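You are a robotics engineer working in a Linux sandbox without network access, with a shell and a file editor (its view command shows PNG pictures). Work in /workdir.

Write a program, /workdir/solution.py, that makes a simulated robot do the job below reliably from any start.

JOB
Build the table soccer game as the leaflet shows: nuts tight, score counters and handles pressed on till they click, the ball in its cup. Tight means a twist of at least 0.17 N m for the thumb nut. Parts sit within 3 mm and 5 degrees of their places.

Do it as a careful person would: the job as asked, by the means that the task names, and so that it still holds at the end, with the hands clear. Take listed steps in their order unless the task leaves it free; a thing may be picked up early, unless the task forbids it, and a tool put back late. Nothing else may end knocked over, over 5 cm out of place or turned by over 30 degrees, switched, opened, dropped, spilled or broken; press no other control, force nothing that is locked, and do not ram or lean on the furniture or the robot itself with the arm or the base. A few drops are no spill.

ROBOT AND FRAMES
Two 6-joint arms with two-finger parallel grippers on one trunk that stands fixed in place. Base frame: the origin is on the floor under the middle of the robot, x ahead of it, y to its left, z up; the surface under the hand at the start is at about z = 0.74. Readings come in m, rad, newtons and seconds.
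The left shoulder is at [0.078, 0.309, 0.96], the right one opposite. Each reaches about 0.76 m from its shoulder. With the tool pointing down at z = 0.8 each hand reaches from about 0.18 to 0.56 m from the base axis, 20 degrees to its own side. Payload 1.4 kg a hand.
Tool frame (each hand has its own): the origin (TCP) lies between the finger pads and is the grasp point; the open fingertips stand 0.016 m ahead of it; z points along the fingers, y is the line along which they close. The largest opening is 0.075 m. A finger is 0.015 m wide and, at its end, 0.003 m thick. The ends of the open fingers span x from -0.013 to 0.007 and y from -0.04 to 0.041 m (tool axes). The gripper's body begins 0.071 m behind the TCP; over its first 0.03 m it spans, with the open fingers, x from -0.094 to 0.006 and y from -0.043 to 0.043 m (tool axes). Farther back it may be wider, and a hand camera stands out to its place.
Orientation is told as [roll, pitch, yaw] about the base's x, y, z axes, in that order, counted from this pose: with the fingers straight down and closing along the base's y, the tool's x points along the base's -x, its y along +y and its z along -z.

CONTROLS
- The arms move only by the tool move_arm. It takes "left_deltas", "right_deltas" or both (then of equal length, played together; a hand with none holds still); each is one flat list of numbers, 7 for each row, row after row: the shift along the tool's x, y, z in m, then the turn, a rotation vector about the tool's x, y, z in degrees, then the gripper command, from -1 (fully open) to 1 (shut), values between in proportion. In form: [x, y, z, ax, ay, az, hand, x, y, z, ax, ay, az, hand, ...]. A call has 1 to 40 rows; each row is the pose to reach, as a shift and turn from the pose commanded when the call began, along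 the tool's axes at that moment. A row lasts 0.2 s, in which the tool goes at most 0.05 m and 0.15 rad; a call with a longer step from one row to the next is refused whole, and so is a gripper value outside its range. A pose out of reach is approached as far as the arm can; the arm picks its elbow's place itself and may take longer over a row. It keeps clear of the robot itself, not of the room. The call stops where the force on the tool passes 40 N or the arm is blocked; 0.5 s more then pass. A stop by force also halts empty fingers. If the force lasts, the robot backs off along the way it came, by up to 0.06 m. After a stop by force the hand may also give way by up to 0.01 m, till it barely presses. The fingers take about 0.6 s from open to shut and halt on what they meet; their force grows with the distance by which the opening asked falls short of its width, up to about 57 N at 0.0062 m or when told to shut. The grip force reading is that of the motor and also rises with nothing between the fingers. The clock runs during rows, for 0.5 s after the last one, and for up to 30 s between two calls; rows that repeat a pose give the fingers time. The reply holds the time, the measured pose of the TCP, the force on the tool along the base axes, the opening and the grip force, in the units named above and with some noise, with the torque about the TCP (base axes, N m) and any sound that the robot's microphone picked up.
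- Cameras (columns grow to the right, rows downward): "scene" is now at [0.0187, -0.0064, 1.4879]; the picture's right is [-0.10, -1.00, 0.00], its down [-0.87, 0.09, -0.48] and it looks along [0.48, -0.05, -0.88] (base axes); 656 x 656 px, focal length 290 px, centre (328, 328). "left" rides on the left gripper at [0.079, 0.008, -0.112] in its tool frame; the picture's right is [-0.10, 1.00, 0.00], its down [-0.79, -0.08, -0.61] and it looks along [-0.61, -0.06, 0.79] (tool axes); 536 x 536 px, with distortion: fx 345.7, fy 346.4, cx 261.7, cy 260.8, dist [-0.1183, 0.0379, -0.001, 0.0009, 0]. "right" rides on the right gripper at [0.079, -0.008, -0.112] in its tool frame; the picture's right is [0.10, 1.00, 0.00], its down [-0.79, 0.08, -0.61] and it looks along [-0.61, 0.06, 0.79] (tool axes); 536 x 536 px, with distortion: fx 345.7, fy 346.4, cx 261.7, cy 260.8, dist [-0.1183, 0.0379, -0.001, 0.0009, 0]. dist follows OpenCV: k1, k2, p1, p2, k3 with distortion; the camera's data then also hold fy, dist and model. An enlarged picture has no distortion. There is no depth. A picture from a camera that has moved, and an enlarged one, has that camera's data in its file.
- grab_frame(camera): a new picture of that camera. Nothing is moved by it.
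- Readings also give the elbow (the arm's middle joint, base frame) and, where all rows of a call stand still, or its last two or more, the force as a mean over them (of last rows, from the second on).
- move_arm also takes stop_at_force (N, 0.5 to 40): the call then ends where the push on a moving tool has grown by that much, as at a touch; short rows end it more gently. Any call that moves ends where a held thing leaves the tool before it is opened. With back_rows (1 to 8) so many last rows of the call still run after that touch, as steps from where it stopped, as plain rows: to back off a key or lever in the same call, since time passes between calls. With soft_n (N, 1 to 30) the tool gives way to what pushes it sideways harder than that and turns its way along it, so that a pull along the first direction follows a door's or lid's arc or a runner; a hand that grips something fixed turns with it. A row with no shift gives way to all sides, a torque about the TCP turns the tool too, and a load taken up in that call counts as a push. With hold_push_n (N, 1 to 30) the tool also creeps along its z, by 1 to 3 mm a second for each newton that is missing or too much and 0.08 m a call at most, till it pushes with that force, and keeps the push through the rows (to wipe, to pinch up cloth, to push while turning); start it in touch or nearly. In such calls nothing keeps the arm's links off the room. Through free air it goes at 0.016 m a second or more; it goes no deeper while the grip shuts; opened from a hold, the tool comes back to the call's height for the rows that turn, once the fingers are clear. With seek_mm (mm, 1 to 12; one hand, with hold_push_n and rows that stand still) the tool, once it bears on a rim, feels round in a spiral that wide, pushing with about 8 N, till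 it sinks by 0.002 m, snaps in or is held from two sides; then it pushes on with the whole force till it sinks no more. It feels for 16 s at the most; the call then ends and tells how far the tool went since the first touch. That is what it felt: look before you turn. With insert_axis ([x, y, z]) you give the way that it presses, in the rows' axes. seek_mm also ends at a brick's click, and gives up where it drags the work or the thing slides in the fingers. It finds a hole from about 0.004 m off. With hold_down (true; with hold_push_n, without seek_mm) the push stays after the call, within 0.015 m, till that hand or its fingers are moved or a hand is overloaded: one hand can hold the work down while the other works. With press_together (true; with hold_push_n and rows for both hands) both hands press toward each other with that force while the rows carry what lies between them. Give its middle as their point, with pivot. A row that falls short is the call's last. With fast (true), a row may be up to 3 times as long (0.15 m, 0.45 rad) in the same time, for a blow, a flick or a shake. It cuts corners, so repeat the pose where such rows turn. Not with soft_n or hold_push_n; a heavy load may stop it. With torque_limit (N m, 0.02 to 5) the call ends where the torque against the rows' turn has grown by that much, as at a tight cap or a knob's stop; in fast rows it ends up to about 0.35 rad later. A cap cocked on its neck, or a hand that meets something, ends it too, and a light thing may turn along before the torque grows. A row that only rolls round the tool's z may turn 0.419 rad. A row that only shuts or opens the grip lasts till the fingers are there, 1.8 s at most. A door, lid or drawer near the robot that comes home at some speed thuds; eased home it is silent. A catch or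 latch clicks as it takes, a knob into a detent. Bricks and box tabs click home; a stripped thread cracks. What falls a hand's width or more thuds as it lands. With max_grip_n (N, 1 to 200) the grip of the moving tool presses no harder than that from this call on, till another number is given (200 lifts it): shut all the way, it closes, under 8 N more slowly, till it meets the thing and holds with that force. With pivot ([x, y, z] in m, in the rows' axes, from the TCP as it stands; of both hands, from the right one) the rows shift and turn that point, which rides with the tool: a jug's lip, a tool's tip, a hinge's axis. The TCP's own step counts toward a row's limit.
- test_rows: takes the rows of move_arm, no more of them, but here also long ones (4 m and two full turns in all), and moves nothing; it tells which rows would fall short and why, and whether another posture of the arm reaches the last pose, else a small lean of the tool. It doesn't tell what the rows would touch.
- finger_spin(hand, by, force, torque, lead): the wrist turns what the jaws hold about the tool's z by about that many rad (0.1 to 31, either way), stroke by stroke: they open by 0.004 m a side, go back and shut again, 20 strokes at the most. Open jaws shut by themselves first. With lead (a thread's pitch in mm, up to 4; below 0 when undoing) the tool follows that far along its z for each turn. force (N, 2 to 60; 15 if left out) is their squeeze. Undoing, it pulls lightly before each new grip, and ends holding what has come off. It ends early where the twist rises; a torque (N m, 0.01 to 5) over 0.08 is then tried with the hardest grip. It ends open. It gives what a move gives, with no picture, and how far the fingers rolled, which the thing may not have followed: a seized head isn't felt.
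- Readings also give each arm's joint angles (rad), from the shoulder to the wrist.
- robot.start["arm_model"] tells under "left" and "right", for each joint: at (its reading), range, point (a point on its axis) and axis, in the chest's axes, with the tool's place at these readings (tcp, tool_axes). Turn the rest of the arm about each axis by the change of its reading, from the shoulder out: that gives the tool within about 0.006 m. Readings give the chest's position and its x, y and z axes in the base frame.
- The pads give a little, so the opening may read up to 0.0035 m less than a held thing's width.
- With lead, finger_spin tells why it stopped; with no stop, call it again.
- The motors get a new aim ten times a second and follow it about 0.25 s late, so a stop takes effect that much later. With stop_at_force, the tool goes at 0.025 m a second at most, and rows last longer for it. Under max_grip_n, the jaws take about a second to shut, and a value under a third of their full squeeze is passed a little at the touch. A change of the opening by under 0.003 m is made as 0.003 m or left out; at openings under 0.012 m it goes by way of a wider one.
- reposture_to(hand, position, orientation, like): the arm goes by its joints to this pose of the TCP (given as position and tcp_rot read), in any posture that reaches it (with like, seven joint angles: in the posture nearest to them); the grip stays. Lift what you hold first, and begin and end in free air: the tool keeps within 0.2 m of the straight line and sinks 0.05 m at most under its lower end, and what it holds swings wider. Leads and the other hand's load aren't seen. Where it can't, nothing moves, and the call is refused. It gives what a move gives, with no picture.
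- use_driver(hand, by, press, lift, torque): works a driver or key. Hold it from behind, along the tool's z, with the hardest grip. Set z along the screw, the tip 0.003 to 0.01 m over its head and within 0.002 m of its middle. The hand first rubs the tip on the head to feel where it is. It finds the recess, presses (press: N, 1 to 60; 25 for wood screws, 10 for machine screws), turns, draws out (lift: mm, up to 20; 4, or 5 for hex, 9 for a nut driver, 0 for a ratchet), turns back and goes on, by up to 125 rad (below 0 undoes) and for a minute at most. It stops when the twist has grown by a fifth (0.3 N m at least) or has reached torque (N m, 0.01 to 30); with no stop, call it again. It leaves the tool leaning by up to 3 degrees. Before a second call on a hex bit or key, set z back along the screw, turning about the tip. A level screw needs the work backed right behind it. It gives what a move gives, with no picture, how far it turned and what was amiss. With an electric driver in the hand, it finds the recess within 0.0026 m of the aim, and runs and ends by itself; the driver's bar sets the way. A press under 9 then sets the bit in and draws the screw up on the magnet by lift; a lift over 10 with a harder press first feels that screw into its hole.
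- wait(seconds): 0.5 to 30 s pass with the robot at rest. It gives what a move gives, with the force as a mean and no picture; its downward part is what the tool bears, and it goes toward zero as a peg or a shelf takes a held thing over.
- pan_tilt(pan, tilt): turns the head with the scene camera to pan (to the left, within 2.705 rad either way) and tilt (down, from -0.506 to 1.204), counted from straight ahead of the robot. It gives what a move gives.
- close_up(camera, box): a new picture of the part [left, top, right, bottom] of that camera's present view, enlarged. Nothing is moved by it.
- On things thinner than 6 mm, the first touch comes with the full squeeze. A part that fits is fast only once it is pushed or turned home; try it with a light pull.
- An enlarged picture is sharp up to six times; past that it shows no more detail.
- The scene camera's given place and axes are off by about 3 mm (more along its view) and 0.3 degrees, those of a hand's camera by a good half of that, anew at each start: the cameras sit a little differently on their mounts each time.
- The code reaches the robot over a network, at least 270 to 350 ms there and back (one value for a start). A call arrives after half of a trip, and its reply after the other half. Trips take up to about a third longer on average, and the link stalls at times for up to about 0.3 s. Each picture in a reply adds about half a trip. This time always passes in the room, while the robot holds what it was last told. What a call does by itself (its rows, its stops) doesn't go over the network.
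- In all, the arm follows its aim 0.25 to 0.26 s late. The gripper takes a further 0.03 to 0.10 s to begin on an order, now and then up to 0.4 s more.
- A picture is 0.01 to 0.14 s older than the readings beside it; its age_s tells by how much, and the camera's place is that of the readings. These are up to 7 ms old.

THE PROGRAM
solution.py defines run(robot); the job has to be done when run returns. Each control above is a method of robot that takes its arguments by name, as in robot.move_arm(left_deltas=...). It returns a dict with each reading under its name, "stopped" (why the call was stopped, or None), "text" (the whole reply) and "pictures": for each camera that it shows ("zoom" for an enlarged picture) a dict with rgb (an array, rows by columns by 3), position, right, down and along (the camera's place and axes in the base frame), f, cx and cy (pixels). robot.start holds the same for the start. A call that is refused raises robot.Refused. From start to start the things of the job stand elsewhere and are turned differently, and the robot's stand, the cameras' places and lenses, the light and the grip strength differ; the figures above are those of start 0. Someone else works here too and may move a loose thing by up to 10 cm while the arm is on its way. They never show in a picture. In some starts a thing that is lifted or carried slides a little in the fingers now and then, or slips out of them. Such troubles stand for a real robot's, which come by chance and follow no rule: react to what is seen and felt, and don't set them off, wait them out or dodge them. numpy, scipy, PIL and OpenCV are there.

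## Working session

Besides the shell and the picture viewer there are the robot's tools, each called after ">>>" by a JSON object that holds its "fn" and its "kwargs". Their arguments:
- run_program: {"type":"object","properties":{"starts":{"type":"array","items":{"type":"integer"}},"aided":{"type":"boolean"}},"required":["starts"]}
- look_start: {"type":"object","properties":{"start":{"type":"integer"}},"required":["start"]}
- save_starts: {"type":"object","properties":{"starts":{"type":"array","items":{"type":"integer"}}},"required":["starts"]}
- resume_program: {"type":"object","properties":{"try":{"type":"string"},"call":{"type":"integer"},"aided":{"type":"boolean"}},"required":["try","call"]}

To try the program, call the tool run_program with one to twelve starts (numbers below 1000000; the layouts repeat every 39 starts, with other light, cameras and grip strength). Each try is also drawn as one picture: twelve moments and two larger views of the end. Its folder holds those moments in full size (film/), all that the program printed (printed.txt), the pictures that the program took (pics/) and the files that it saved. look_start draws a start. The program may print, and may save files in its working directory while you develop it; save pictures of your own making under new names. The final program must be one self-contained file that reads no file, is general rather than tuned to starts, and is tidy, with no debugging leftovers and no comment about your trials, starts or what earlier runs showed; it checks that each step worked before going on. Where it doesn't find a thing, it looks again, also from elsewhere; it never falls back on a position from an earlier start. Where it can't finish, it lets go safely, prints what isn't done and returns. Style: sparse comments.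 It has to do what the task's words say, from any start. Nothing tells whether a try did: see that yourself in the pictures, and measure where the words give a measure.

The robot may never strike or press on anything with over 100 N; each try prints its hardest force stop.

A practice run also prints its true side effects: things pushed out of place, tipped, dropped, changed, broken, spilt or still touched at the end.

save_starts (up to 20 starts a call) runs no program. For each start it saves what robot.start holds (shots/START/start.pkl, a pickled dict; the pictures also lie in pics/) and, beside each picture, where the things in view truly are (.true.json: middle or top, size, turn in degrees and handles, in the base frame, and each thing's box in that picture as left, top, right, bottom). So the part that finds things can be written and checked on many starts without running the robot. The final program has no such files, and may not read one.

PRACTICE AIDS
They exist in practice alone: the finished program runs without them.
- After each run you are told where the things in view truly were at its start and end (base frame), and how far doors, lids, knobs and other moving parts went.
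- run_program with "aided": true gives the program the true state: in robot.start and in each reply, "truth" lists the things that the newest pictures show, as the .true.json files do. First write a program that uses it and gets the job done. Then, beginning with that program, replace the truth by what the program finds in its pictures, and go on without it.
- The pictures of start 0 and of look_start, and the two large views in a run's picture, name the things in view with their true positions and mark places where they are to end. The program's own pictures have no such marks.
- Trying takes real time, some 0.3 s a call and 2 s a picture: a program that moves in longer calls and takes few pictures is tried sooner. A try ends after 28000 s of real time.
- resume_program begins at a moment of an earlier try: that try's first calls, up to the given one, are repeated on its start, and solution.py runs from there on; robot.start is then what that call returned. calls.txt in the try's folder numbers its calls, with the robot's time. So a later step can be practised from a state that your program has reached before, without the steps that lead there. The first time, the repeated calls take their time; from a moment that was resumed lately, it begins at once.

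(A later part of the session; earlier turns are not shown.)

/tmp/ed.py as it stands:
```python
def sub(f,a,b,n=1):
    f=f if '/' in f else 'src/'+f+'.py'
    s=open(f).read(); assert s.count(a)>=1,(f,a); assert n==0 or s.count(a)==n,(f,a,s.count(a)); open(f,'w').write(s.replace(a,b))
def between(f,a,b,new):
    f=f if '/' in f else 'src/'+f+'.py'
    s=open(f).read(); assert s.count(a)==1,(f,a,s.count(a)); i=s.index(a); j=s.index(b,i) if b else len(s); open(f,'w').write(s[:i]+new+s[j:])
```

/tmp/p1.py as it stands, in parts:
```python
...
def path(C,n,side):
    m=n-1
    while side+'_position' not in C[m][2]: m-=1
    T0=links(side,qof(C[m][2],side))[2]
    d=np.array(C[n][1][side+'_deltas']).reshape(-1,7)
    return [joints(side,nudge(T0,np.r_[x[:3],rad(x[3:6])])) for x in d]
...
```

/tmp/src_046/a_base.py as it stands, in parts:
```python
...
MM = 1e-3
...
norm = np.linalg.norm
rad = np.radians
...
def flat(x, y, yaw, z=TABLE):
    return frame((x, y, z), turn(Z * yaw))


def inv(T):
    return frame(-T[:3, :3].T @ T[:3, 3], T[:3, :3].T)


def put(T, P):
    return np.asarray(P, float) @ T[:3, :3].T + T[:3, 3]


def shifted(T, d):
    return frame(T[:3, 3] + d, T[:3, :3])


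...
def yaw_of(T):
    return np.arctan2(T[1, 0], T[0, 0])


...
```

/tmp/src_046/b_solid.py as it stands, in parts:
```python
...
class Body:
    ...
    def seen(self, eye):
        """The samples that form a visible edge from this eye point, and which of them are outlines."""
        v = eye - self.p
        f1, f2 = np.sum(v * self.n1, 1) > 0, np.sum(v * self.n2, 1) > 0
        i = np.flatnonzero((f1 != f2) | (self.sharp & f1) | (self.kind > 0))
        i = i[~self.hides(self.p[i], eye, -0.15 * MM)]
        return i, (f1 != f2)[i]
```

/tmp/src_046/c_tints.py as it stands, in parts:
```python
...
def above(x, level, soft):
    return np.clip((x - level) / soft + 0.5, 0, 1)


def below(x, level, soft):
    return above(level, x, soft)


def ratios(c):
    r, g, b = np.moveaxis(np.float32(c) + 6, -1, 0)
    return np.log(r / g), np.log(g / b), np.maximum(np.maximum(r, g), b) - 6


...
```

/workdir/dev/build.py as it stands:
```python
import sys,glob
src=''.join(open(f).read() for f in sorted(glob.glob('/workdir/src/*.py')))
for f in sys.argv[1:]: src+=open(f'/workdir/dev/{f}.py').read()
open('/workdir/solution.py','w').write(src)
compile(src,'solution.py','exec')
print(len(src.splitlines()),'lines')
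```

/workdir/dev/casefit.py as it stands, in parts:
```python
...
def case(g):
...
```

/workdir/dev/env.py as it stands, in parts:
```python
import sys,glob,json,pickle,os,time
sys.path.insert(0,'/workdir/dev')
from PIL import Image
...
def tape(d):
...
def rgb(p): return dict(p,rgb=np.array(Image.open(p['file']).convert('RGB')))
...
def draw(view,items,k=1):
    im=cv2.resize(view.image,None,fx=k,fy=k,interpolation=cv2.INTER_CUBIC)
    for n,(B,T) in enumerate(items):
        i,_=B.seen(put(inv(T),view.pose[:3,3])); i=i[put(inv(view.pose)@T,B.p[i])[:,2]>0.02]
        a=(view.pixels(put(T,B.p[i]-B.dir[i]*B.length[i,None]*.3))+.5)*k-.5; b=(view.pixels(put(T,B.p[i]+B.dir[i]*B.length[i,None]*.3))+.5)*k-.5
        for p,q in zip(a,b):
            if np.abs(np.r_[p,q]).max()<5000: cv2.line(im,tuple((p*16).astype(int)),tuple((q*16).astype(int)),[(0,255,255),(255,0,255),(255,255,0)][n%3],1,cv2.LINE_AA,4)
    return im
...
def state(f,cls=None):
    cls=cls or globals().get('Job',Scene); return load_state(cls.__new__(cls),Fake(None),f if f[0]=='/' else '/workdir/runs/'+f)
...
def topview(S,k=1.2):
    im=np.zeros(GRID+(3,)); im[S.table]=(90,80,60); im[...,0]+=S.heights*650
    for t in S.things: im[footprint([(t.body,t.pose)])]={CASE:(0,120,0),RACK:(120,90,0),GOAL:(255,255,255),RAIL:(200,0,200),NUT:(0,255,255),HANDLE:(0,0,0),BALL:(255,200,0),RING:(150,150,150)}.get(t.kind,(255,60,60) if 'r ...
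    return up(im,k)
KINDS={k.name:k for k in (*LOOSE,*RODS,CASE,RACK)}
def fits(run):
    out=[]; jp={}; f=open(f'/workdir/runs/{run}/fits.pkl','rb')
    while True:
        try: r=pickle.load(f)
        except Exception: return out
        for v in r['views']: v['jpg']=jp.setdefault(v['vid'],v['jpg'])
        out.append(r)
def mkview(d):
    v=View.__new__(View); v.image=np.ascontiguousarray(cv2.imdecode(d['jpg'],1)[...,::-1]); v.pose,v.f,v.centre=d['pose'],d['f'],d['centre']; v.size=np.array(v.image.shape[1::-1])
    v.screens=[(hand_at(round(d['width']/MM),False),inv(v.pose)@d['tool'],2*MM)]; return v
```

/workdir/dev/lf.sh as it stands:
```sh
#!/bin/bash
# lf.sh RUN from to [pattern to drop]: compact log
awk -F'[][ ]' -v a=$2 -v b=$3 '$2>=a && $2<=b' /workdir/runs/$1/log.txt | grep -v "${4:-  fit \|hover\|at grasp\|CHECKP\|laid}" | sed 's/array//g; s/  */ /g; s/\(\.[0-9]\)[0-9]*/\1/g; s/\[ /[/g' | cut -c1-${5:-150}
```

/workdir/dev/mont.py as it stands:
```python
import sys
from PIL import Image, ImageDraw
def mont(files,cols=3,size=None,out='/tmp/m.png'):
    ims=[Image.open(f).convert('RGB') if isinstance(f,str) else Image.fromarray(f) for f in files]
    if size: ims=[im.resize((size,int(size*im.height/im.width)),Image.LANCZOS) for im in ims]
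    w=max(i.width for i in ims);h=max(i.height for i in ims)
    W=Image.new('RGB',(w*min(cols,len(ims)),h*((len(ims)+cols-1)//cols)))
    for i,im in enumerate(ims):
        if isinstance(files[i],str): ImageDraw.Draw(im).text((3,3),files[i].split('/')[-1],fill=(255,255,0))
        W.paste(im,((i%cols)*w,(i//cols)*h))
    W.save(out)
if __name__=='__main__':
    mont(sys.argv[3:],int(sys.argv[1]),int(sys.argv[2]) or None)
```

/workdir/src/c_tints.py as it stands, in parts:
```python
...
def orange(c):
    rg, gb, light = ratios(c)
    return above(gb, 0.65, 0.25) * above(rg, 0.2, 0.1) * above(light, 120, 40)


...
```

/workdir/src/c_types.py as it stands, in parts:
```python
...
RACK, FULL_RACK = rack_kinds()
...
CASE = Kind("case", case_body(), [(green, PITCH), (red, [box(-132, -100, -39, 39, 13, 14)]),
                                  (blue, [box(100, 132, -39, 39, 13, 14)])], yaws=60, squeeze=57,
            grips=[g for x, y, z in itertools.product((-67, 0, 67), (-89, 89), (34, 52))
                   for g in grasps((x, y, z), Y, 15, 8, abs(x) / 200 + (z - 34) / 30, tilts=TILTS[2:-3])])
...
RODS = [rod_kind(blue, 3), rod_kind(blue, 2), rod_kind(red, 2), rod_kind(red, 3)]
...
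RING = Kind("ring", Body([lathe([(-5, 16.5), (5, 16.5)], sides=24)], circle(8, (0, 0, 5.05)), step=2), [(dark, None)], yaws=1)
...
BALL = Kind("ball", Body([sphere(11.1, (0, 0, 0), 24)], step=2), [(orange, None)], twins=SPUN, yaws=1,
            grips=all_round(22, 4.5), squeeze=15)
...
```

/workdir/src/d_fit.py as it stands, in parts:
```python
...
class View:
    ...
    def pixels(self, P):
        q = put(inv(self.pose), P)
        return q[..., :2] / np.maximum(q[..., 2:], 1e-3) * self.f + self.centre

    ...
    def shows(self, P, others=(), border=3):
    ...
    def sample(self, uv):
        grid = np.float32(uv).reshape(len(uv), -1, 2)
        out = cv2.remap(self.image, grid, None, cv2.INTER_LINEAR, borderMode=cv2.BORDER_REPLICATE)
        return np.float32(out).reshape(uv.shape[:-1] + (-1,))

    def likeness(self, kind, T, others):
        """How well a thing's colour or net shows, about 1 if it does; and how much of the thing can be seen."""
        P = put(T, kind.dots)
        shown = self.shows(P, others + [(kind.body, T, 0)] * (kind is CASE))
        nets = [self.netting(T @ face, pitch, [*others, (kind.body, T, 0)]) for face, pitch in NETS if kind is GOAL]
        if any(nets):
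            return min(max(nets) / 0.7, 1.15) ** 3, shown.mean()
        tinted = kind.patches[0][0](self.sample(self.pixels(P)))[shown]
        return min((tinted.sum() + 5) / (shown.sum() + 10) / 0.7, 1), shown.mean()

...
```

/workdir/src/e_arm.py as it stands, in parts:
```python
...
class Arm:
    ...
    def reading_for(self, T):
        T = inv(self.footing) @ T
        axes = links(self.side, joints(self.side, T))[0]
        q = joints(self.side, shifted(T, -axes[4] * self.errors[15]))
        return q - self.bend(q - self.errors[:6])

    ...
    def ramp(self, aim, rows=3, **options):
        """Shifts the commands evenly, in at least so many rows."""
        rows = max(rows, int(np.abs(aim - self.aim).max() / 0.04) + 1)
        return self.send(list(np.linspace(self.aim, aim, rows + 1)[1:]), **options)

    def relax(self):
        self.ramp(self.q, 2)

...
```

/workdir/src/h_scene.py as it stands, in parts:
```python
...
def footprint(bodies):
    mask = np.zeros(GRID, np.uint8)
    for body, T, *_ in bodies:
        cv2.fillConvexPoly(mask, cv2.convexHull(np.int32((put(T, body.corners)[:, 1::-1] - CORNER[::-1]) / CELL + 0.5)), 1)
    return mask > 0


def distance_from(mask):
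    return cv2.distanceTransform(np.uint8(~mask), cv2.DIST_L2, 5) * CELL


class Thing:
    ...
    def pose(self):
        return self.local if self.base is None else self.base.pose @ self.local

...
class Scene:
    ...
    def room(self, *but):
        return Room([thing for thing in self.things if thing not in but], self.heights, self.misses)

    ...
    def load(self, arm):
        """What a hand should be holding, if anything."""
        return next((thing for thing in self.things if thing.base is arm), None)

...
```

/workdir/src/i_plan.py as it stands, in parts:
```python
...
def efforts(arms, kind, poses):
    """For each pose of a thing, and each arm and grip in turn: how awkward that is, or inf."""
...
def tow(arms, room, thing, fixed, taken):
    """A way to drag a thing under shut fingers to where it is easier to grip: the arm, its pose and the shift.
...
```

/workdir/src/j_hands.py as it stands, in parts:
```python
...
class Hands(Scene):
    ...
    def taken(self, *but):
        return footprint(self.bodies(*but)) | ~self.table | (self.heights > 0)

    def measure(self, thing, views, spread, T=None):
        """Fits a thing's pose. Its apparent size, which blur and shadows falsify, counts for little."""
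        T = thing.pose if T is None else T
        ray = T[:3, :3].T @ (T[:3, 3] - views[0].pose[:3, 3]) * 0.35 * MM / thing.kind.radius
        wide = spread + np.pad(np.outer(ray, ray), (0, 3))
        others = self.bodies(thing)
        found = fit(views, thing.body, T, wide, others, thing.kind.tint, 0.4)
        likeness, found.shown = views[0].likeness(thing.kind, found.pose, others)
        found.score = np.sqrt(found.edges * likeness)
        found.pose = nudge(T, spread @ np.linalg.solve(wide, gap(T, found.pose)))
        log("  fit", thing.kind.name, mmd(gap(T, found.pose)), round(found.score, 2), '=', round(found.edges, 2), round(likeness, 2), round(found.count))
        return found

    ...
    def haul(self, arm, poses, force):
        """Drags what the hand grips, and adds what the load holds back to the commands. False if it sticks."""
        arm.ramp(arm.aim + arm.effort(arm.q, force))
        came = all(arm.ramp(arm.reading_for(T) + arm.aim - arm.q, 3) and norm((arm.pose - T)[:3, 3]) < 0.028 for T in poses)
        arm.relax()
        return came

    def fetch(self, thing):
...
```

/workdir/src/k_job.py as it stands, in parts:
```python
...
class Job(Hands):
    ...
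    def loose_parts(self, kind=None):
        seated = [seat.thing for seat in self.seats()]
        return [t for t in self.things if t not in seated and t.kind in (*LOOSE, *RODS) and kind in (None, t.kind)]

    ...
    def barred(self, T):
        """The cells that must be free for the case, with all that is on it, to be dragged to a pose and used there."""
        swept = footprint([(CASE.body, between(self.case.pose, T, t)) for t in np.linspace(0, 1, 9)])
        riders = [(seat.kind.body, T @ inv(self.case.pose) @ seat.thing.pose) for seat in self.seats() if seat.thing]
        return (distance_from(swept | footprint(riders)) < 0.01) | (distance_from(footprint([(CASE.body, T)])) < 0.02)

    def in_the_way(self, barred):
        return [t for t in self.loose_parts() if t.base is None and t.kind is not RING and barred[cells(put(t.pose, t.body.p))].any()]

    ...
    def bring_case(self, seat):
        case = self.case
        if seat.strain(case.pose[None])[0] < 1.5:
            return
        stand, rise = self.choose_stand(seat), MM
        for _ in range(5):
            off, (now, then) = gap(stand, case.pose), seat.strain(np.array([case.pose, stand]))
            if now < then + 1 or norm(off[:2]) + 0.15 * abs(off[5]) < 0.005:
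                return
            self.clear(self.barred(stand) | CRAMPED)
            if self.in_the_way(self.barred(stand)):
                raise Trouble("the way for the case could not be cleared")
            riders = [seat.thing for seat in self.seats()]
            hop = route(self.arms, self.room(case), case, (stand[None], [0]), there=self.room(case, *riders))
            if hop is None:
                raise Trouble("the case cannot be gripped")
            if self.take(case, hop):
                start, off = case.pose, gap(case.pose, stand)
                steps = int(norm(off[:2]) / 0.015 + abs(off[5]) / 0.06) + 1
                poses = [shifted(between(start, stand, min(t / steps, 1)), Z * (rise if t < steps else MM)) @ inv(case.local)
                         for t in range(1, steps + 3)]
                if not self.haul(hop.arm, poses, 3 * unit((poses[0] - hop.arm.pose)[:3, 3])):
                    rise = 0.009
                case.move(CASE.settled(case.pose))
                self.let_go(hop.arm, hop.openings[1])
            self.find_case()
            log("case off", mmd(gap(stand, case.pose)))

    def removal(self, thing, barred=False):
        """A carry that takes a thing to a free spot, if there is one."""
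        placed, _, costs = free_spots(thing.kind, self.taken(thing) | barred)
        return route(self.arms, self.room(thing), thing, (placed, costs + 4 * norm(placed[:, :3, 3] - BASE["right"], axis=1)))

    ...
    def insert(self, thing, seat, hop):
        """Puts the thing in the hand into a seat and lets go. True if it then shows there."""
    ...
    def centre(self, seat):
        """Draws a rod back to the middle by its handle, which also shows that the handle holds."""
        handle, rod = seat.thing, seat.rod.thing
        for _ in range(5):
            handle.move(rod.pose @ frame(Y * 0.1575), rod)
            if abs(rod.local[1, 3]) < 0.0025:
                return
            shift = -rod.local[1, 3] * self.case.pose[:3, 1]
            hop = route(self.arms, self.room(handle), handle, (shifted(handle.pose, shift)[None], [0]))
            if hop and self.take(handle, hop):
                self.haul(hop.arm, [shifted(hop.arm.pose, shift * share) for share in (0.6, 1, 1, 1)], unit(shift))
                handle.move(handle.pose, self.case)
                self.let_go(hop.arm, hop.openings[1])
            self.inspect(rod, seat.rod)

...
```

```bash
cd /workdir; sort runs/044_start26/printed.txt | uniq -c | cut -c1-200 | head; cat > /tmp/v2.py <<'E'
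import sys; sys.path.insert(0,'/workdir/dev')
from env import *
run=sys.argv[1]; a,b=int(sys.argv[2]),int(sys.argv[3]); kind=sys.argv[4]; F=[r for r in fits(run) if a<=r['n']<=b]; ims=[]
for n in sorted({r['n'] for r in F}):
    rs=[r for r in F if r['n']==n and kind in r['kind']]
    if rs:
        r=max(rs,key=lambda r:r['score']); v=mkview(r['views'][0]); items=[(KINDS[r['kind']].body,r['pose'])]+[(CASE.body,q['pose']) for q in F if q['n']==n and q['kind']=='case' and kind!='case'][-1:]
        im=draw(v,items,1); cv2.putText(im,f"{n} {r['score']:.2f}",(5,30),0,1,(255,255,0),2); ims.append(im)
mont(ims[:int(sys.argv[5])],4,350)
E
OMP_NUM_THREADS=1 python3 /tmp/v2.py 044_start26 518 535 nut 4
```

```text
      1 GAVE UP Trouble('the ball could not be fitted')
      1 GAVE UP Trouble('the handle of the blue attack rod could not be fitted')
      1 GAVE UP Trouble('the thumb nut could not be fitted')
      9 ball: the way for the case could not be cleared
      9 handle of the blue attack rod: the way for the case could not be cleared
      1 not done: ['thumb nut', 'handle of the red defense rod', 'handle of the red attack rod', 'handle of the blue attack rod', 'handle of the blue defense rod', 'ball']
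      1 thumb nut: the case is not where it was
      9 thumb nut: the way for the case could not be cleared
```

View /tmp/m.png

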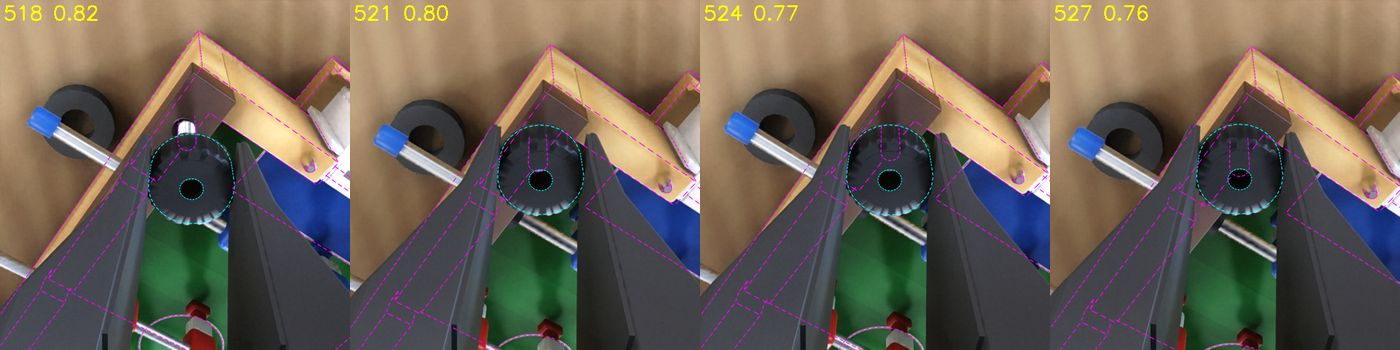

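```bash
cd /workdir; cat /tmp/n1.py | head -20; python3 /tmp/n1.py 044_start26 522 533 right | cut -c1-170; dev/lf.sh 044_start26 561 900 "fit \|hover\|at grasp\|CHECKP\|laid\|offer\|peck\|stroke [0-9]\|slide\|width" 110 | uniq | head -40
```

```text
import sys; sys.path.insert(0,'/workdir/dev')
from env import *
run,a,b,side=sys.argv[1],int(sys.argv[2]),int(sys.argv[3]),sys.argv[4]
T=tape('/workdir/runs/'+run); n=0
for name,k,r in T[1:]:
    if not isinstance(r,dict): continue
    n+=1
    if a<=n<=b and name!='close_up':
        d=np.array(k.get(side+'_deltas',[0]*7)).reshape(-1,7)
        print(n,name[:6],len(d),'rot',d[:,5].round(0)[[0,-1]],'g%.2f'%d[-1,6],'t%.1f'%r['time'],'J',np.degrees(r[side+'_joint angles']).round(1)[3:],'F',r[side+'_contact_force'],'T',r[side+'_ft_torque'],'w%.1f'%(r[side+'_grip_width']*1000),r[side+'_grasp_force'],(r['stopped'] or '')[:18],r.get('heard',''))
522 move_a 14 rot [ 0. -0.] g1.00 t1135.5 J [103.9  46.2 100.4 -81.7] F [0.5, -0.1, 1.1] T [0.0, -0.01, -0.04] w23.8 27.0  
525 move_a 18 rot [0. 0.] g1.00 t1141.2 J [104.5  44.8 101.4 -81.1] F [-0.5, -0.3, 2.8] T [0.06, 0.04, -0.02] w23.8 27.2  
528 move_a 2 rot [0. 1.] g1.00 t1143.6 J [104.4  44.9 101.4 -81.1] F [-0.7, -0.1, -0.1] T [0.02, -0.02, 0.0] w23.8 26.3  
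529 move_a 1 rot [0. 0.] g-0.09 t1144.9 J [104.4  44.8 101.4 -81.1] F [0.1, 0.2, 0.9] T [-0.02, -0.02, -0.01] w40.7 0.1  
530 move_a 5 rot [0. 0.] g-0.09 t1146.8 J [100.4  52.  101.4 -81.1] F [-0.8, -0.2, -0.1] T [0.0, -0.01, -0.02] w40.7 0.2  
533 move_a 7 rot [ -2. -12.] g-1.00 t1150.4 J [ 94.7  66.9 109.9 -81.4] F [0.3, -0.2, -0.8] T [0.0, -0.02, -0.04] w74.6 0.1  
[586 1252s] seated thumb nut [-0.0 0.0 0.5 0.2 -2.5 -3.4] 0.7
[586 1252s] stroke right 240 0.0
[691 1454s] DONE thumb nut
[691 1454s] route thumb nut 2 hops 7.3 left 88 checks [265. -90.] tilts 45.0 45.0
[691 1454s] route thumb nut 1 hops 2.0 right 50 checks [273.0 -292.8] tilts 0.0 0.0
[713 1501s] seated thumb nut [0.0 -0.0 0.4 0.8 -2.2 1.0] 0.8
[713 1501s] stroke right 234 0.0
[794 1674s] DONE thumb nut
[794 1674s] stand thumb nut 6.5 [375. -280.] -138 [37.6 0.0]
[794 1674s] TROUBLE the way for the case could not be cleared
[799 1694s] stand thumb nut 16.5 [380. -300.] -138 [36.3 0.0]
[799 1694s] TROUBLE the way for the case could not be cleared
[801 1709s] stand thumb nut 16.5 [380. -300.] -138 [39.0 0.0]
[801 1709s] TROUBLE the way for the case could not be cleared
[803 1725s] stand thumb nut 16.5 [375. -300.] -138 [39.8 0.0]
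[803 1725s] TROUBLE the way for the case could not be cleared
[805 1741s] stand thumb nut 16.5 [380. -260.] -138 [41.6 0.1]
[805 1741s] TROUBLE the way for the case could not be cleared
[807 1757s] stand thumb nut 16.5 [380. -300.] -138 [43.3 0.0]
[807 1757s] TROUBLE the way for the case could not be cleared
[809 1772s] stand thumb nut 16.5 [380. -300.] -138 [45.5 0.0]
[809 1772s] TROUBLE the way for the case could not be cleared
[811 1787s] stand thumb nut 16.5 [380. -300.] -138 [49.2 0.0]
[811 1787s] TROUBLE the way for the case could not be cleared
[813 1802s] stand thumb nut 16.5 [380. -300.] -138 [49.2 0.0]
[813 1802s] TROUBLE the way for the case could not be cleared
[813 1802s] GAVE UP the thumb nut could not be fitted 
[815 1816s] route blue score counter 3 hops 13.0 left 30 checks [340. 210.] tilts 15.0 15.0
[832 1863s] route blue score counter 2 hops 10.0 left 10 checks [295. -75.] tilts 30.0 33.0
[850 1907s] route blue score counter 1 hops 2.0 right 6 checks [331.6 -360.1] tilts 0.0 0.0
[872 1956s] press 1 [(([0.5, -0.0, 0.6]), [0.6, -0.1, 4.0])]
[873 1958s] press 2 [(([0.4, -0.2 , 0.6]), [0.9, -0.1, 5.5])]
[874 1960s] press 4 [(([0.4 , 0.2, 0.5 ]), [-0.9, -0.6, 6.0])]
[875 1961s] press 6 [(([0.4, 0.0, 0.4]), [0.9, 0.0, 7.7])]
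[876 1962s] press 9 [(([0.4 , -0.0, 0.1]), [1.0, 0.2, 11.3])]
[877 1964s] press 12 [(([0.4, -0.0, -0.0]), [0.8, -0.8, 13.5])]
[878 1965s] press 15 [(([0.4 , -0.4, -0.1]), [1.1, -0.8, 17.1])]
[879 1967s] press 18 [(([0.4, -0.1, -0.4]), [0.4, -1.0, 18.0])]
[880 1968s] heard snap
[880 1968s] press 21 [(([0.7, -0.8 , -1.3]), [1.2, -1.2, 22.1])]
```

```bash
cd /workdir; cat > /tmp/v3.py <<'E'
import sys; sys.path.insert(0,'/workdir/dev')
from env import *
import env
env.log=lambda *a: print(*a)
S=state('044_start26/state0794.pkl'); S.ghosts=[]
for t in S.loose_parts(): print(t.kind.name,(t.pose[:2,3]*1000).round(),round(np.degrees(yaw_of(t.pose))),t.doubts,t.stuck,end='; ')
stand=flat(.375,-.28,rad(-138)); b=S.barred(stand); print()
for t in S.in_the_way(b):
    print('WAY',t.kind.name,t.pose[:2,3]); hop=S.removal(t,b); print(hop is not None, efforts(S.arms,t.kind,t.pose[None]).min())
    fixed = footprint([(u.body, u.pose) for u in S.things if u.kind in (CASE, RACK, RING)]) | (distance_from(S.table) > 0.02)
    print(tow(S.arms,S.room(t),t,fixed,S.taken(t)))
im=topview(S,1.0)
R='/workdir/runs/044_start26/pics/'; f=sorted(glob.glob(R+'*_zoom.png'),key=lambda p:int(os.path.basename(p).split('_')[0])); print([os.path.basename(x) for x in f[:2]])
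T=tape('/workdir/runs/044_start26'); n=0; ims=[im]
for name,k,r in T[1:]:
    if not isinstance(r,dict): continue
    n+=1
    if name=='close_up' and n in (526,531,532,535,798): ims.append(rgb(r['pictures']['zoom'])['rgb'])
mont(ims,3,400)
E
OMP_NUM_THREADS=1 python3 /tmp/v3.py
```

```text
handle [247.  -5.] 169 0 False; ball [ 396. -358.] 0 0 False; handle [305.  30.] 8 0 False; handle [409.  37.] 171 0 False; handle [470.  12.] 170 0 False; ring [ 442. -383.] 0 0 False; blue score counter [525.  26.] -7 0 False; red score counter [609.  24.] -27 0 False; thumb nut [629. 112.] 0 0 False; 
WAY ball [ 0.4  -0.36]
False 0.0009783964
None
['001_zoom.png', '006_zoom.png']
```

View /tmp/m.png

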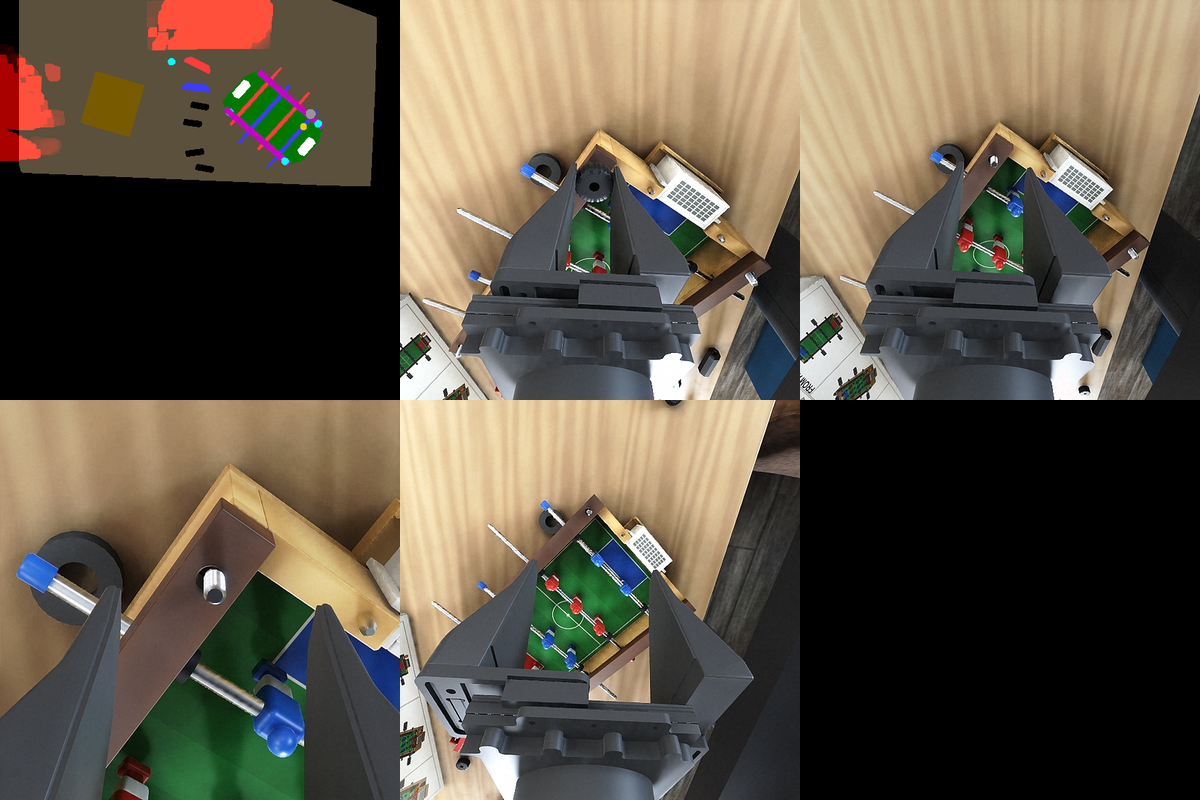

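```bash
cd /workdir; cat > /tmp/n6.py <<'E'
import sys; sys.path.insert(0,'/workdir/dev')
from env import *
def glare(c):
    rg, gb, light = ratios(c)
    return below(np.abs(rg + gb + 0.12), 0.3, 0.1) * below(np.abs(rg), 0.15, 0.08) * above(light, 90, 20)
rows=[]
for d in sorted(glob.glob('/workdir/runs/04[24]_start*'))[int(sys.argv[1])::2]:
    run=os.path.basename(d); F=[r for r in fits(run) if r['kind'] not in ('case','goal')]
    for key in sorted({(r['n'],r['kind']) for r in F}):
        r=max((r for r in F if (r['n'],r['kind'])==key),key=lambda r:r['score'])
        if r['score']>.62: continue
        kind=KINDS[r['kind']]; v=mkview(r['views'][0]); oth=[(KINDS[k].body,T,.002) for k,T in r['others']]
        P=put(r['pose'],kind.dots); sh=v.shows(P,oth); c=v.sample(v.pixels(P)); t=kind.patches[0][0](c)[sh].ravel(); g=glare(c)[sh].ravel()
        L0=min((t.sum()+5)/(sh.sum()+10)/.7,1); L1=min((np.maximum(t,.6*g).sum()+5)/(sh.sum()+10)/.7,1)
        rows.append(dict(r,run=run,L0=L0,L1=L1,new=r['score']*np.sqrt(L1/L0),others=None,views=r['views'][:1]))
pickle.dump(rows,open('/tmp/low%s.pkl'%sys.argv[1],'wb'))
E
(OMP_NUM_THREADS=1 python3 /tmp/n6.py 0 &); OMP_NUM_THREADS=1 python3 /tmp/n6.py 1; sleep 8; cat > /tmp/n7.py <<'E'
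import sys; sys.path.insert(0,'/workdir/dev')
from env import *
import collections
rows=sum((pickle.load(open('/tmp/low%d.pkl'%i,'rb')) for i in (0,1)),[])
for k in sorted({r['kind'] for r in rows}):
    R=[r for r in rows if r['kind']==k]; b=[0,.3,.4,.45,.5,.58,1]
    print(k.ljust(20),np.histogram([r['score'] for r in R],b)[0],np.histogram([r['new'] for r in R],b)[0])
sel=[r for r in rows if r['kind']!='thumb nut' and .33<r['new']<.56]; seen=collections.Counter(); ims=[]
for r in sel:
    k=(r['run'],r['kind'].split()[-1]); seen[k]+=1
    if seen[k]==1:
        kind=KINDS[r['kind']]; v=mkview(r['views'][0]); im=cv2.resize(draw(v,[(kind.body,r['pose'])],1),(500,500))
        cv2.putText(im,f"{r['run'][2]}.{r['run'][9:]} {r['n']} {r['new']:.2f} L{r['L1']:.2f}",(5,34),0,1.2,(255,255,0),2); ims.append(im)
print(len(ims),seen.most_common(8)); mont(ims[:20],5,290)
E
OMP_NUM_THREADS=1 python3 /tmp/n7.py
```

```text
ball                 [2 6 1 5 6 9] [2 6 1 5 6 9]
blue attack rod      [0 0 1 4 6 7] [ 0  0  0  0  5 13]
blue defense rod     [ 0  5 13  9 22 10] [ 0  1  6  8 26 18]
blue score counter   [2 0 0 0 2 1] [1 1 0 0 1 2]
handle               [6 0 0 1 1 0] [6 0 0 1 1 0]
red attack rod       [ 1  0  1  2 18  5] [ 0  1  0  1  8 17]
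red defense rod      [0 0 5 8 2 2] [0 0 2 7 3 5]
red score counter    [2 0 0 0 0 0] [2 0 0 0 0 0]
side rail            [3 2 3 2 6 8] [ 1  2  2  2  4 13]
thumb nut            [16  7  7 22 71 35] [15  4  3 14 64 58]
22 [(('042_start12', 'rod'), 11), (('042_start4', 'rod'), 10), (('042_start17', 'ball'), 9), (('044_start18', 'rod'), 8), (('042_start14', 'rod'), 4), (('044_start22', 'rod'), 4), (('044_start19', 'rod'), 4), (('042_start10', 'rod'), 3)]
```

View /tmp/m.png

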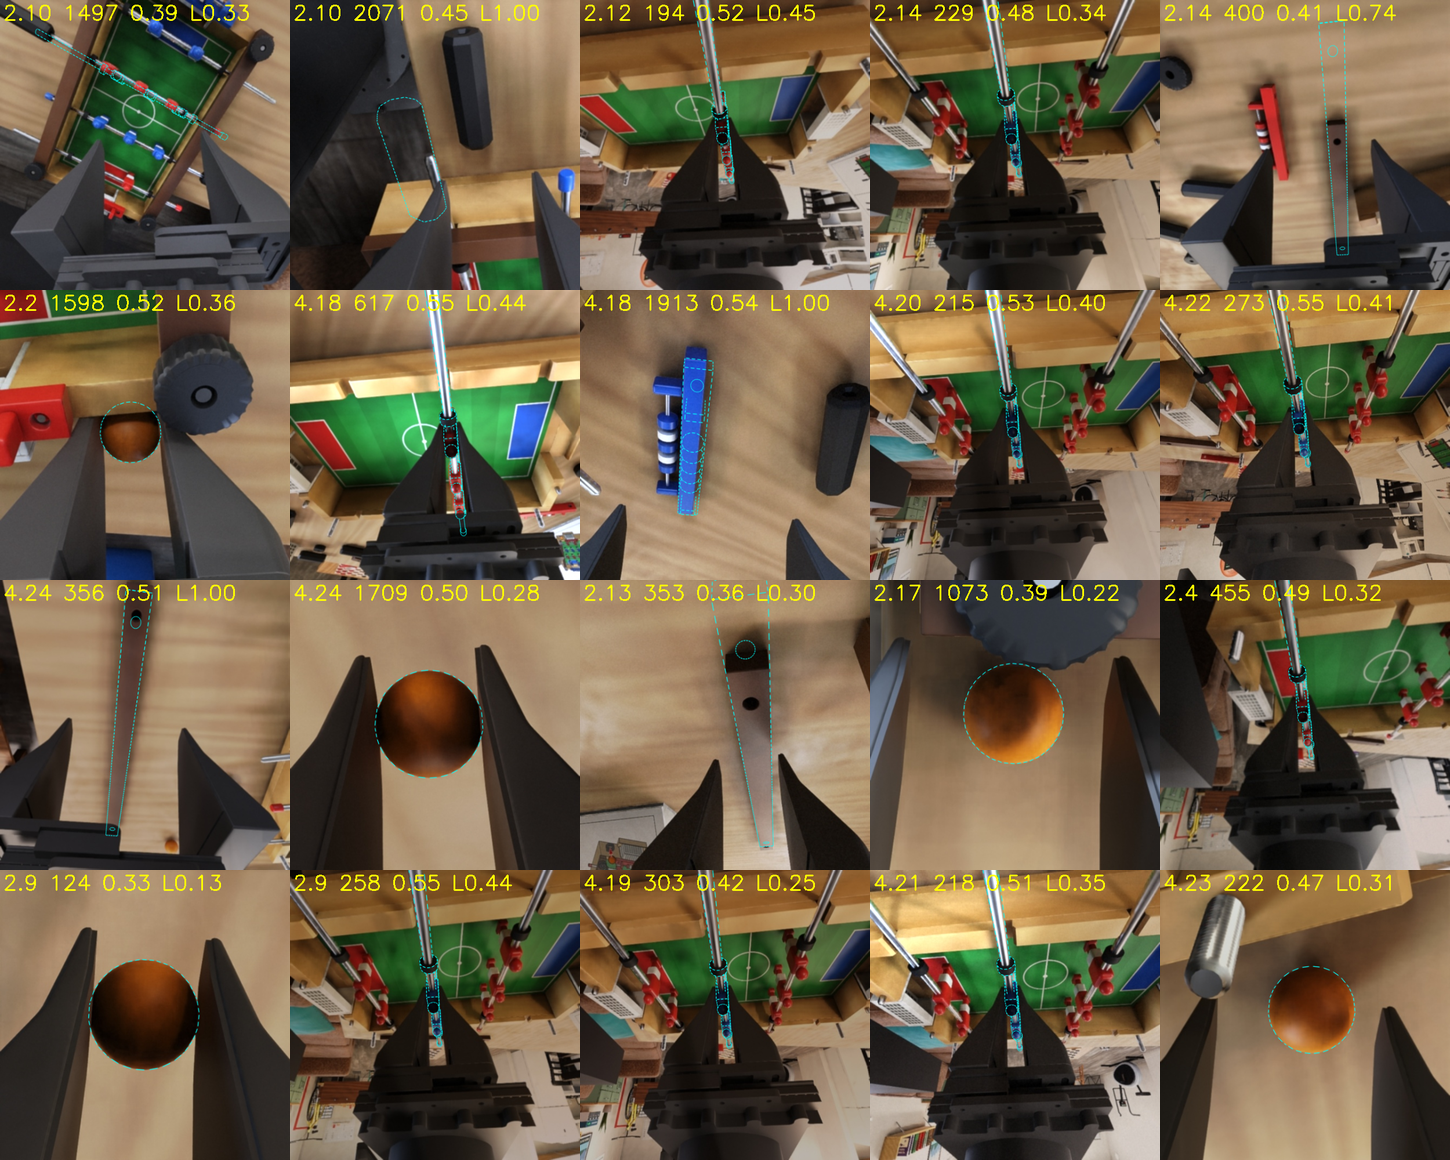

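```bash
cd /workdir; python3 - <<'E'
import sys; sys.path.insert(0,'/tmp')
from ed import *
sub('c_tints','''    return above(gb, 0.65, 0.25) * above(rg, 0.2, 0.1) * above(light, 120, 40)
''','''    shaded = above(rg + gb, 1.55, 0.3) * above(light, 35, 15)
    return above(gb, 0.65, 0.25) * above(rg, 0.2, 0.1) * np.maximum(above(light, 120, 40), shaded)


def glare(c):
    rg, gb, light = ratios(c)
    return below(np.abs(rg + gb + 0.12), 0.3, 0.1) * below(np.abs(rg), 0.15, 0.08) * above(light, 90, 20)
''')
sub('d_fit','''        tinted = kind.patches[0][0](self.sample(self.pixels(P)))[shown]
''','''        colours = self.sample(self.pixels(P))[shown]
        tinted = np.maximum(kind.patches[0][0](colours), 0.6 * glare(colours))
''')
sub('j_hands','''        found.score = np.sqrt(found.edges * likeness)''','''        in_shade = thing.kind in RODS and thing.base in self.arms
        found.score = np.sqrt(found.edges * max(likeness, 0.6 * in_shade))''')
E
cat > /tmp/n8.py <<'E'
import sys; sys.path.insert(0,'/workdir/dev')
from env import *
rows=sum((pickle.load(open('/tmp/low%d.pkl'%i,'rb')) for i in (0,1)),[])
print([(round(float(r['L0']),2),round(float(mkview(r['views'][0]).likeness(BALL,r['pose'],[])[0]),2)) for r in rows if r['kind']=='ball'])
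E
OMP_NUM_THREADS=1 python3 /tmp/n8.py; dev/lf.sh 044_start19 0 9999 "XXX" 120 | grep "stand\|case off\|TROUBLE\|route case" | uniq | sed -n 8,26p
```

```text
[(0.36, 0.66), (0.43, 0.78), (0.43, 0.75), (0.04, 0.76), (0.43, 0.77), (0.41, 0.76), (0.44, 0.79), (0.45, 0.82), (0.41, 0.79), (0.42, 0.71), (0.45, 0.82), (0.43, 0.75), (0.42, 0.78), (0.28, 0.96), (0.46, 0.77), (0.41, 0.93), (0.22, 0.45), (0.2, 0.57), (0.2, 0.66), (0.3, 0.66), (0.28, 0.65), (0.27, 0.66), (0.19, 0.67), (0.17, 0.61), (0.16, 0.48), (0.13, 1.0), (0.37, 1.0), (0.31, 1.0), (0.04, 0.97)]
[827 1801s] case off [1.0 -2.7 0. 0. 0. -1.8]
[1089 2376s] stand handle of the red defense rod 4.1 [445. -50.] 0 [23.2 0.1 ]
[1117 2453s] route case 1 hops 2.4 right 16 checks [445. -50.] tilts 15.0 15.0
[1148 2514s] case off [0.3 -4.2 0. 0. 0. -0.5]
[1200 2664s] TROUBLE it cannot be pressed
[1440 3182s] stand handle of the blue defense rod 1.3 [340. -50.] 0 [10.3 0.1]
[1440 3182s] route case 1 hops 2.9 right 52 checks [340. -50.] tilts 15.0 15.0
[1466 3239s] case off [-0.7 -3.7 0. 0. 0. -1.4]
[1466 3239s] TROUBLE it cannot be brought to its place
[1468 3245s] stand handle of the blue defense rod 1.8 [375. -50.] 0 [4.1 0.6]
[1468 3245s] route case 1 hops 2.9 right 80 checks [375. -50.] tilts 15.0 15.0
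[1489 3292s] case off [-11.2 -3.5 0. 0. 0. 1.8]
[1489 3292s] route case 1 hops 2.9 right 80 checks [375. -50.] tilts 15.0 15.0
[1509 3337s] case off [-11.5 -3.4 0. 0. 0. 1.9 ]
[1509 3337s] route case 1 hops 2.9 right 80 checks [375. -50.] tilts 15.0 15.0
[1529 3382s] case off [-11.0 -3.6 0. 0. 0. 1.9]
[1529 3382s] route case 1 hops 2.9 right 80 checks [375. -50.] tilts 15.0 15.0
[1549 3427s] case off [-11.1 -3.6 0. 0. 0. 1.9]
[1549 3427s] route case 1 hops 2.9 right 80 checks [375. -50.] tilts 15.0 15.0
```

```bash
cd /workdir; cat /tmp/b4.py | head -14; OMP_NUM_THREADS=1 python3 /tmp/b4.py 044_start19 right 1498 1508 | cut -c1-200; dev/lf.sh 044_start19 1490 1509 "XXX" 120 | tail -7
```

```text
import sys; sys.path.insert(0,'/tmp')
from p1 import *
run,side,a,b=sys.argv[1],sys.argv[2],int(sys.argv[3]),int(sys.argv[4]); C=calls(run)
for n in range(a,b+1):
    name,k,r=C[n]
    if name=='close_up': continue
    m=n-1
    while side+'_position' not in C[m][2]: m-=1
    T0,T1=(links(side,qof(C[i][2],side))[2] for i in (m,n))
    if side+'_deltas' in k:
        d=np.array(k[side+'_deltas']).reshape(-1,7); E=nudge(T0,np.r_[d[-1,:3],rad(d[-1,3:6])])
        print(n,len(d),'want',(E[:3,3]*1000).round(),'got',(T1[:3,3]*1000).round(),'rot %.1f'%np.degrees(norm(gap(E,T1)[3:])),'q',np.degrees(qof(r,side)).round(),'F',r[side+'_contact_force'],'SHORT'*('out of reach' in r['text']),(r['stopped'] or '')[:40])
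    else: print(n,name,k.get('hand'),(T1[:3,3]*1000).round())
1498 1 want [ 351. -147.  781.] got [ 351. -147.  781.] rot 0.0 q [ 27.  26. 120.  23.  -7. -30.] F [0.2, -0.4, 1.2]  
1499 3 want [ 376. -140.  789.] got [ 352. -148.  781.] rot 5.5 q [ 27.  26. 120.  23.  -7. -30.] F [-3.8, -2.4, 0.9]  
1500 3 want [ 355. -147.  782.] got [ 352. -148.  781.] rot 0.7 q [ 27.  26. 120.  23.  -7. -30.] F [-3.7, -1.6, -0.7]  
1501 3 want [ 359. -146.  782.] got [ 352. -148.  782.] rot 1.8 q [ 27.  27. 118.  25.  -7. -30.] F [-6.7, -3.5, -0.5]  
1502 3 want [ 359. -146.  782.] got [ 352. -148.  783.] rot 2.3 q [ 27.  28. 117.  26.  -7. -30.] F [-9.2, -3.6, 0.0]  
1503 3 want [ 359. -146.  783.] got [ 353. -148.  783.] rot 2.2 q [ 27.  28. 117.  26.  -7. -30.] F [-8.8, -2.6, -0.2]  
1504 4 want [ 309. -165.  781.] got [ 351. -148.  782.] rot 10.4 q [ 27.  28. 117.  27.  -7. -30.] F [0.9, -0.2, 1.0]  
1505 2 want [ 349. -149.  783.] got [ 351. -148.  782.] rot 0.4 q [ 27.  28. 117.  27.  -7. -30.] F [0.1, 0.5, 0.1]  
1506 1 want [ 351. -148.  782.] got [ 351. -148.  782.] rot 0.0 q [ 27.  28. 118.  27.  -7. -30.] F [0.9, 0.3, -0.4]  
1507 5 want [ 355. -148.  823.] got [ 352. -149.  816.] rot 0.9 q [ 27.  23. 115.  34.  -7. -30.] F [-0.3, -0.3, -1.1]  
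1508 19 want [383. -92. 901.] got [384. -90. 909.] rot 1.6 q [ 19.  32.  85.  70.  17. -84.] F [-1.4, 0.7, 0.4]  
[1494 3303s] fit case [-0.6 0.2 0.2 0.1 0.0 -0.0] 0.9 = 0.9 0.8 213
[1494 3303s] hover [-1.1 -0.3 -0.3 0.1 -0.2 0.2]
[1496 3316s] at grasp [-0.5 0.8 -0.0 0.0 0. 0.1]
[1498 3319s] width 15.4 15.0 [-0.4 0.8 0.1 -0.0 -0.0 0.1]
[1509 3337s] fit case [-0.0 -0.8 -0.3 0.0 0.3 0.2] 0.9 = 0.9 0.8 494
[1509 3337s] case off [-11.5 -3.4 0. 0. 0. 1.9 ]
[1509 3337s] route case 1 hops 2.9 right 80 checks [375. -50.] tilts 15.0 15.0
```

```bash
cd /workdir; python3 - <<'E'
import sys; sys.path.insert(0,'/tmp')
from ed import *
sub('j_hands','''        came = all(arm.ramp(arm.reading_for(T) + arm.aim - arm.q, 3) and norm((arm.pose - T)[:3, 3]) < 0.028 for T in poses)
        arm.relax()
        return came
''','''        for step, T in enumerate(poses + poses[-1:] * 5):
            moved = arm.ramp(arm.reading_for(T) + arm.aim - arm.q, 3)
            miss = norm((arm.pose - T)[:2, 3]) if moved else np.inf
            if miss > 0.028 or step > len(poses) and miss < 0.004:
                break
        arm.relax()
        return miss < 0.008
''')
sub('k_job','''                poses = [shifted(between(start, stand, min(t / steps, 1)), Z * (rise if t < steps else MM)) @ inv(case.local)
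                         for t in range(1, steps + 3)]''','''                poses = [shifted(between(start, stand, t / steps), Z * (rise if t < steps else MM)) @ inv(case.local)
                         for t in range(1, steps + 1)]''')
sub('k_job','for share in (0.6, 1, 1, 1)]','for share in (0.6, 1)]')
E
cat dev/x8.py dev/_cfg.py
```

```text
# ======================== dev scenarios
class Cap(BaseException): pass
DROPS = {}
_travel = Scene.travel
def _dropping(self, arm, T, rest=2, alone=True):
    if _TAPE[0].t > CAP: raise Cap()
    load = self.load(arm)
    key = load and next((k for k in DROPS if k in load.kind.name and DROPS[k]), None)
    if key and (DROPS[key][0] == 'table' or norm((T @ load.local - self.case.pose)[:2, 3]) < 0.22):
        where = DROPS[key].pop(0)
        P = np.r_[arm.hand.corners, put(load.local, load.body.corners)]
        if where == 'table':
            W = shifted(arm.pose, 0.03 * unit((T - arm.pose)[:3, 3] * [1, 1, 0]))
        else:
            d = (self.case.pose - T @ load.local)[:3, 3] * [1, 1, 0]
            W = shifted(T, d * min(0.075 / norm(d), 1) + [0, 0.01, 0])
            W = W @ frame(R=turn(Z * 0.25 * np.sign(arm.reading_for(W)[5])))
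        _travel(self, arm, arm.lifted(W, max(-self.headroom(W, P), 0)), 0)
        log('TEST DROP', load.kind.name, where, load.pose[:3, 3] * 1000)
        arm.grip(OPEN)
        raise Trouble('test drop')
    return _travel(self, arm, T, rest, alone)
Scene.travel = _dropping


def run(robot):
    robot = Tape(robot)
    S = Job(robot)
    start = int(os.getcwd().split('start')[-1])
    steps, drops, light = PLANS.get(start, (range(8), {}, False))
    DROPS.update(drops)
    S.steps = [S.steps[i][:1] if light and i in (4, 5, 6) else S.steps[i] for i in steps]
    if light == 'weak':
        S.steps[-1] = [handle_seat(r) for r in S.steps[0]]
        S.press = lambda loads, limit: Job.press(S, loads, 10)
    elif light is True: S.screw = S.clamp = S.centre = lambda seat: None
    try:
        S.survey(); checkpoint(S, True)
        if light == 'tip':
            for k, g in enumerate(S.loose_parts(GOAL)):
                placed, _, costs = free_spots(GOAL, S.taken(g)); sel = placed[:, 2, 0] * (1 - 2 * k) > 0.5
                for _ in range(3):
                    hop = route(S.arms, S.room(g), g, (placed[sel], costs[sel]))
                    if hop and g in S.things and S.take(g, hop):
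                        S.lay(g, hop.pose, hop.openings[1]); log('TIPPED', g.pose[:3] @ np.diag([1, 1, 1, 1000])); S.recover(g); log('NOW', S.things[-1].pose[:3] @ np.diag([1, 1, 1, 1000])); break
        for step in S.steps:
            try: S.work_through(step)
            except Exception as e:
                log('GAVE UP', e, '' if isinstance(e, Trouble) else traceback.format_exc()); print('GAVE UP', repr(e)); checkpoint(S)
                if not GO_ON: break
                try: S.regroup()
                except Trouble: pass
        S.finish()
        log('END', [s.name for s in S.seats() if not s.done]); print('not done:', [s.name for s in S.seats() if not s.done])
    except (Exception, Cap):
        log(traceback.format_exc()); print(traceback.format_exc()[-300:]); checkpoint(S)
CAP, GO_ON = 5000, True
PLANS = {}
```

```bash
cd /workdir; cat > dev/_cfg.py <<'E'
CAP, GO_ON = 1300, True
PLANS = {61: ((0, 7), {}, True), 57: ((0,), {}, 'tip'), 58: ((0, 7), {'goal': ['table']}, True), 62: ((0,), {'goal': ['case']}, True)}
E
python3 dev/build.py rec ck _cfg x8; python3 -m py_compile solution.py
```

```text
2684 lines
```

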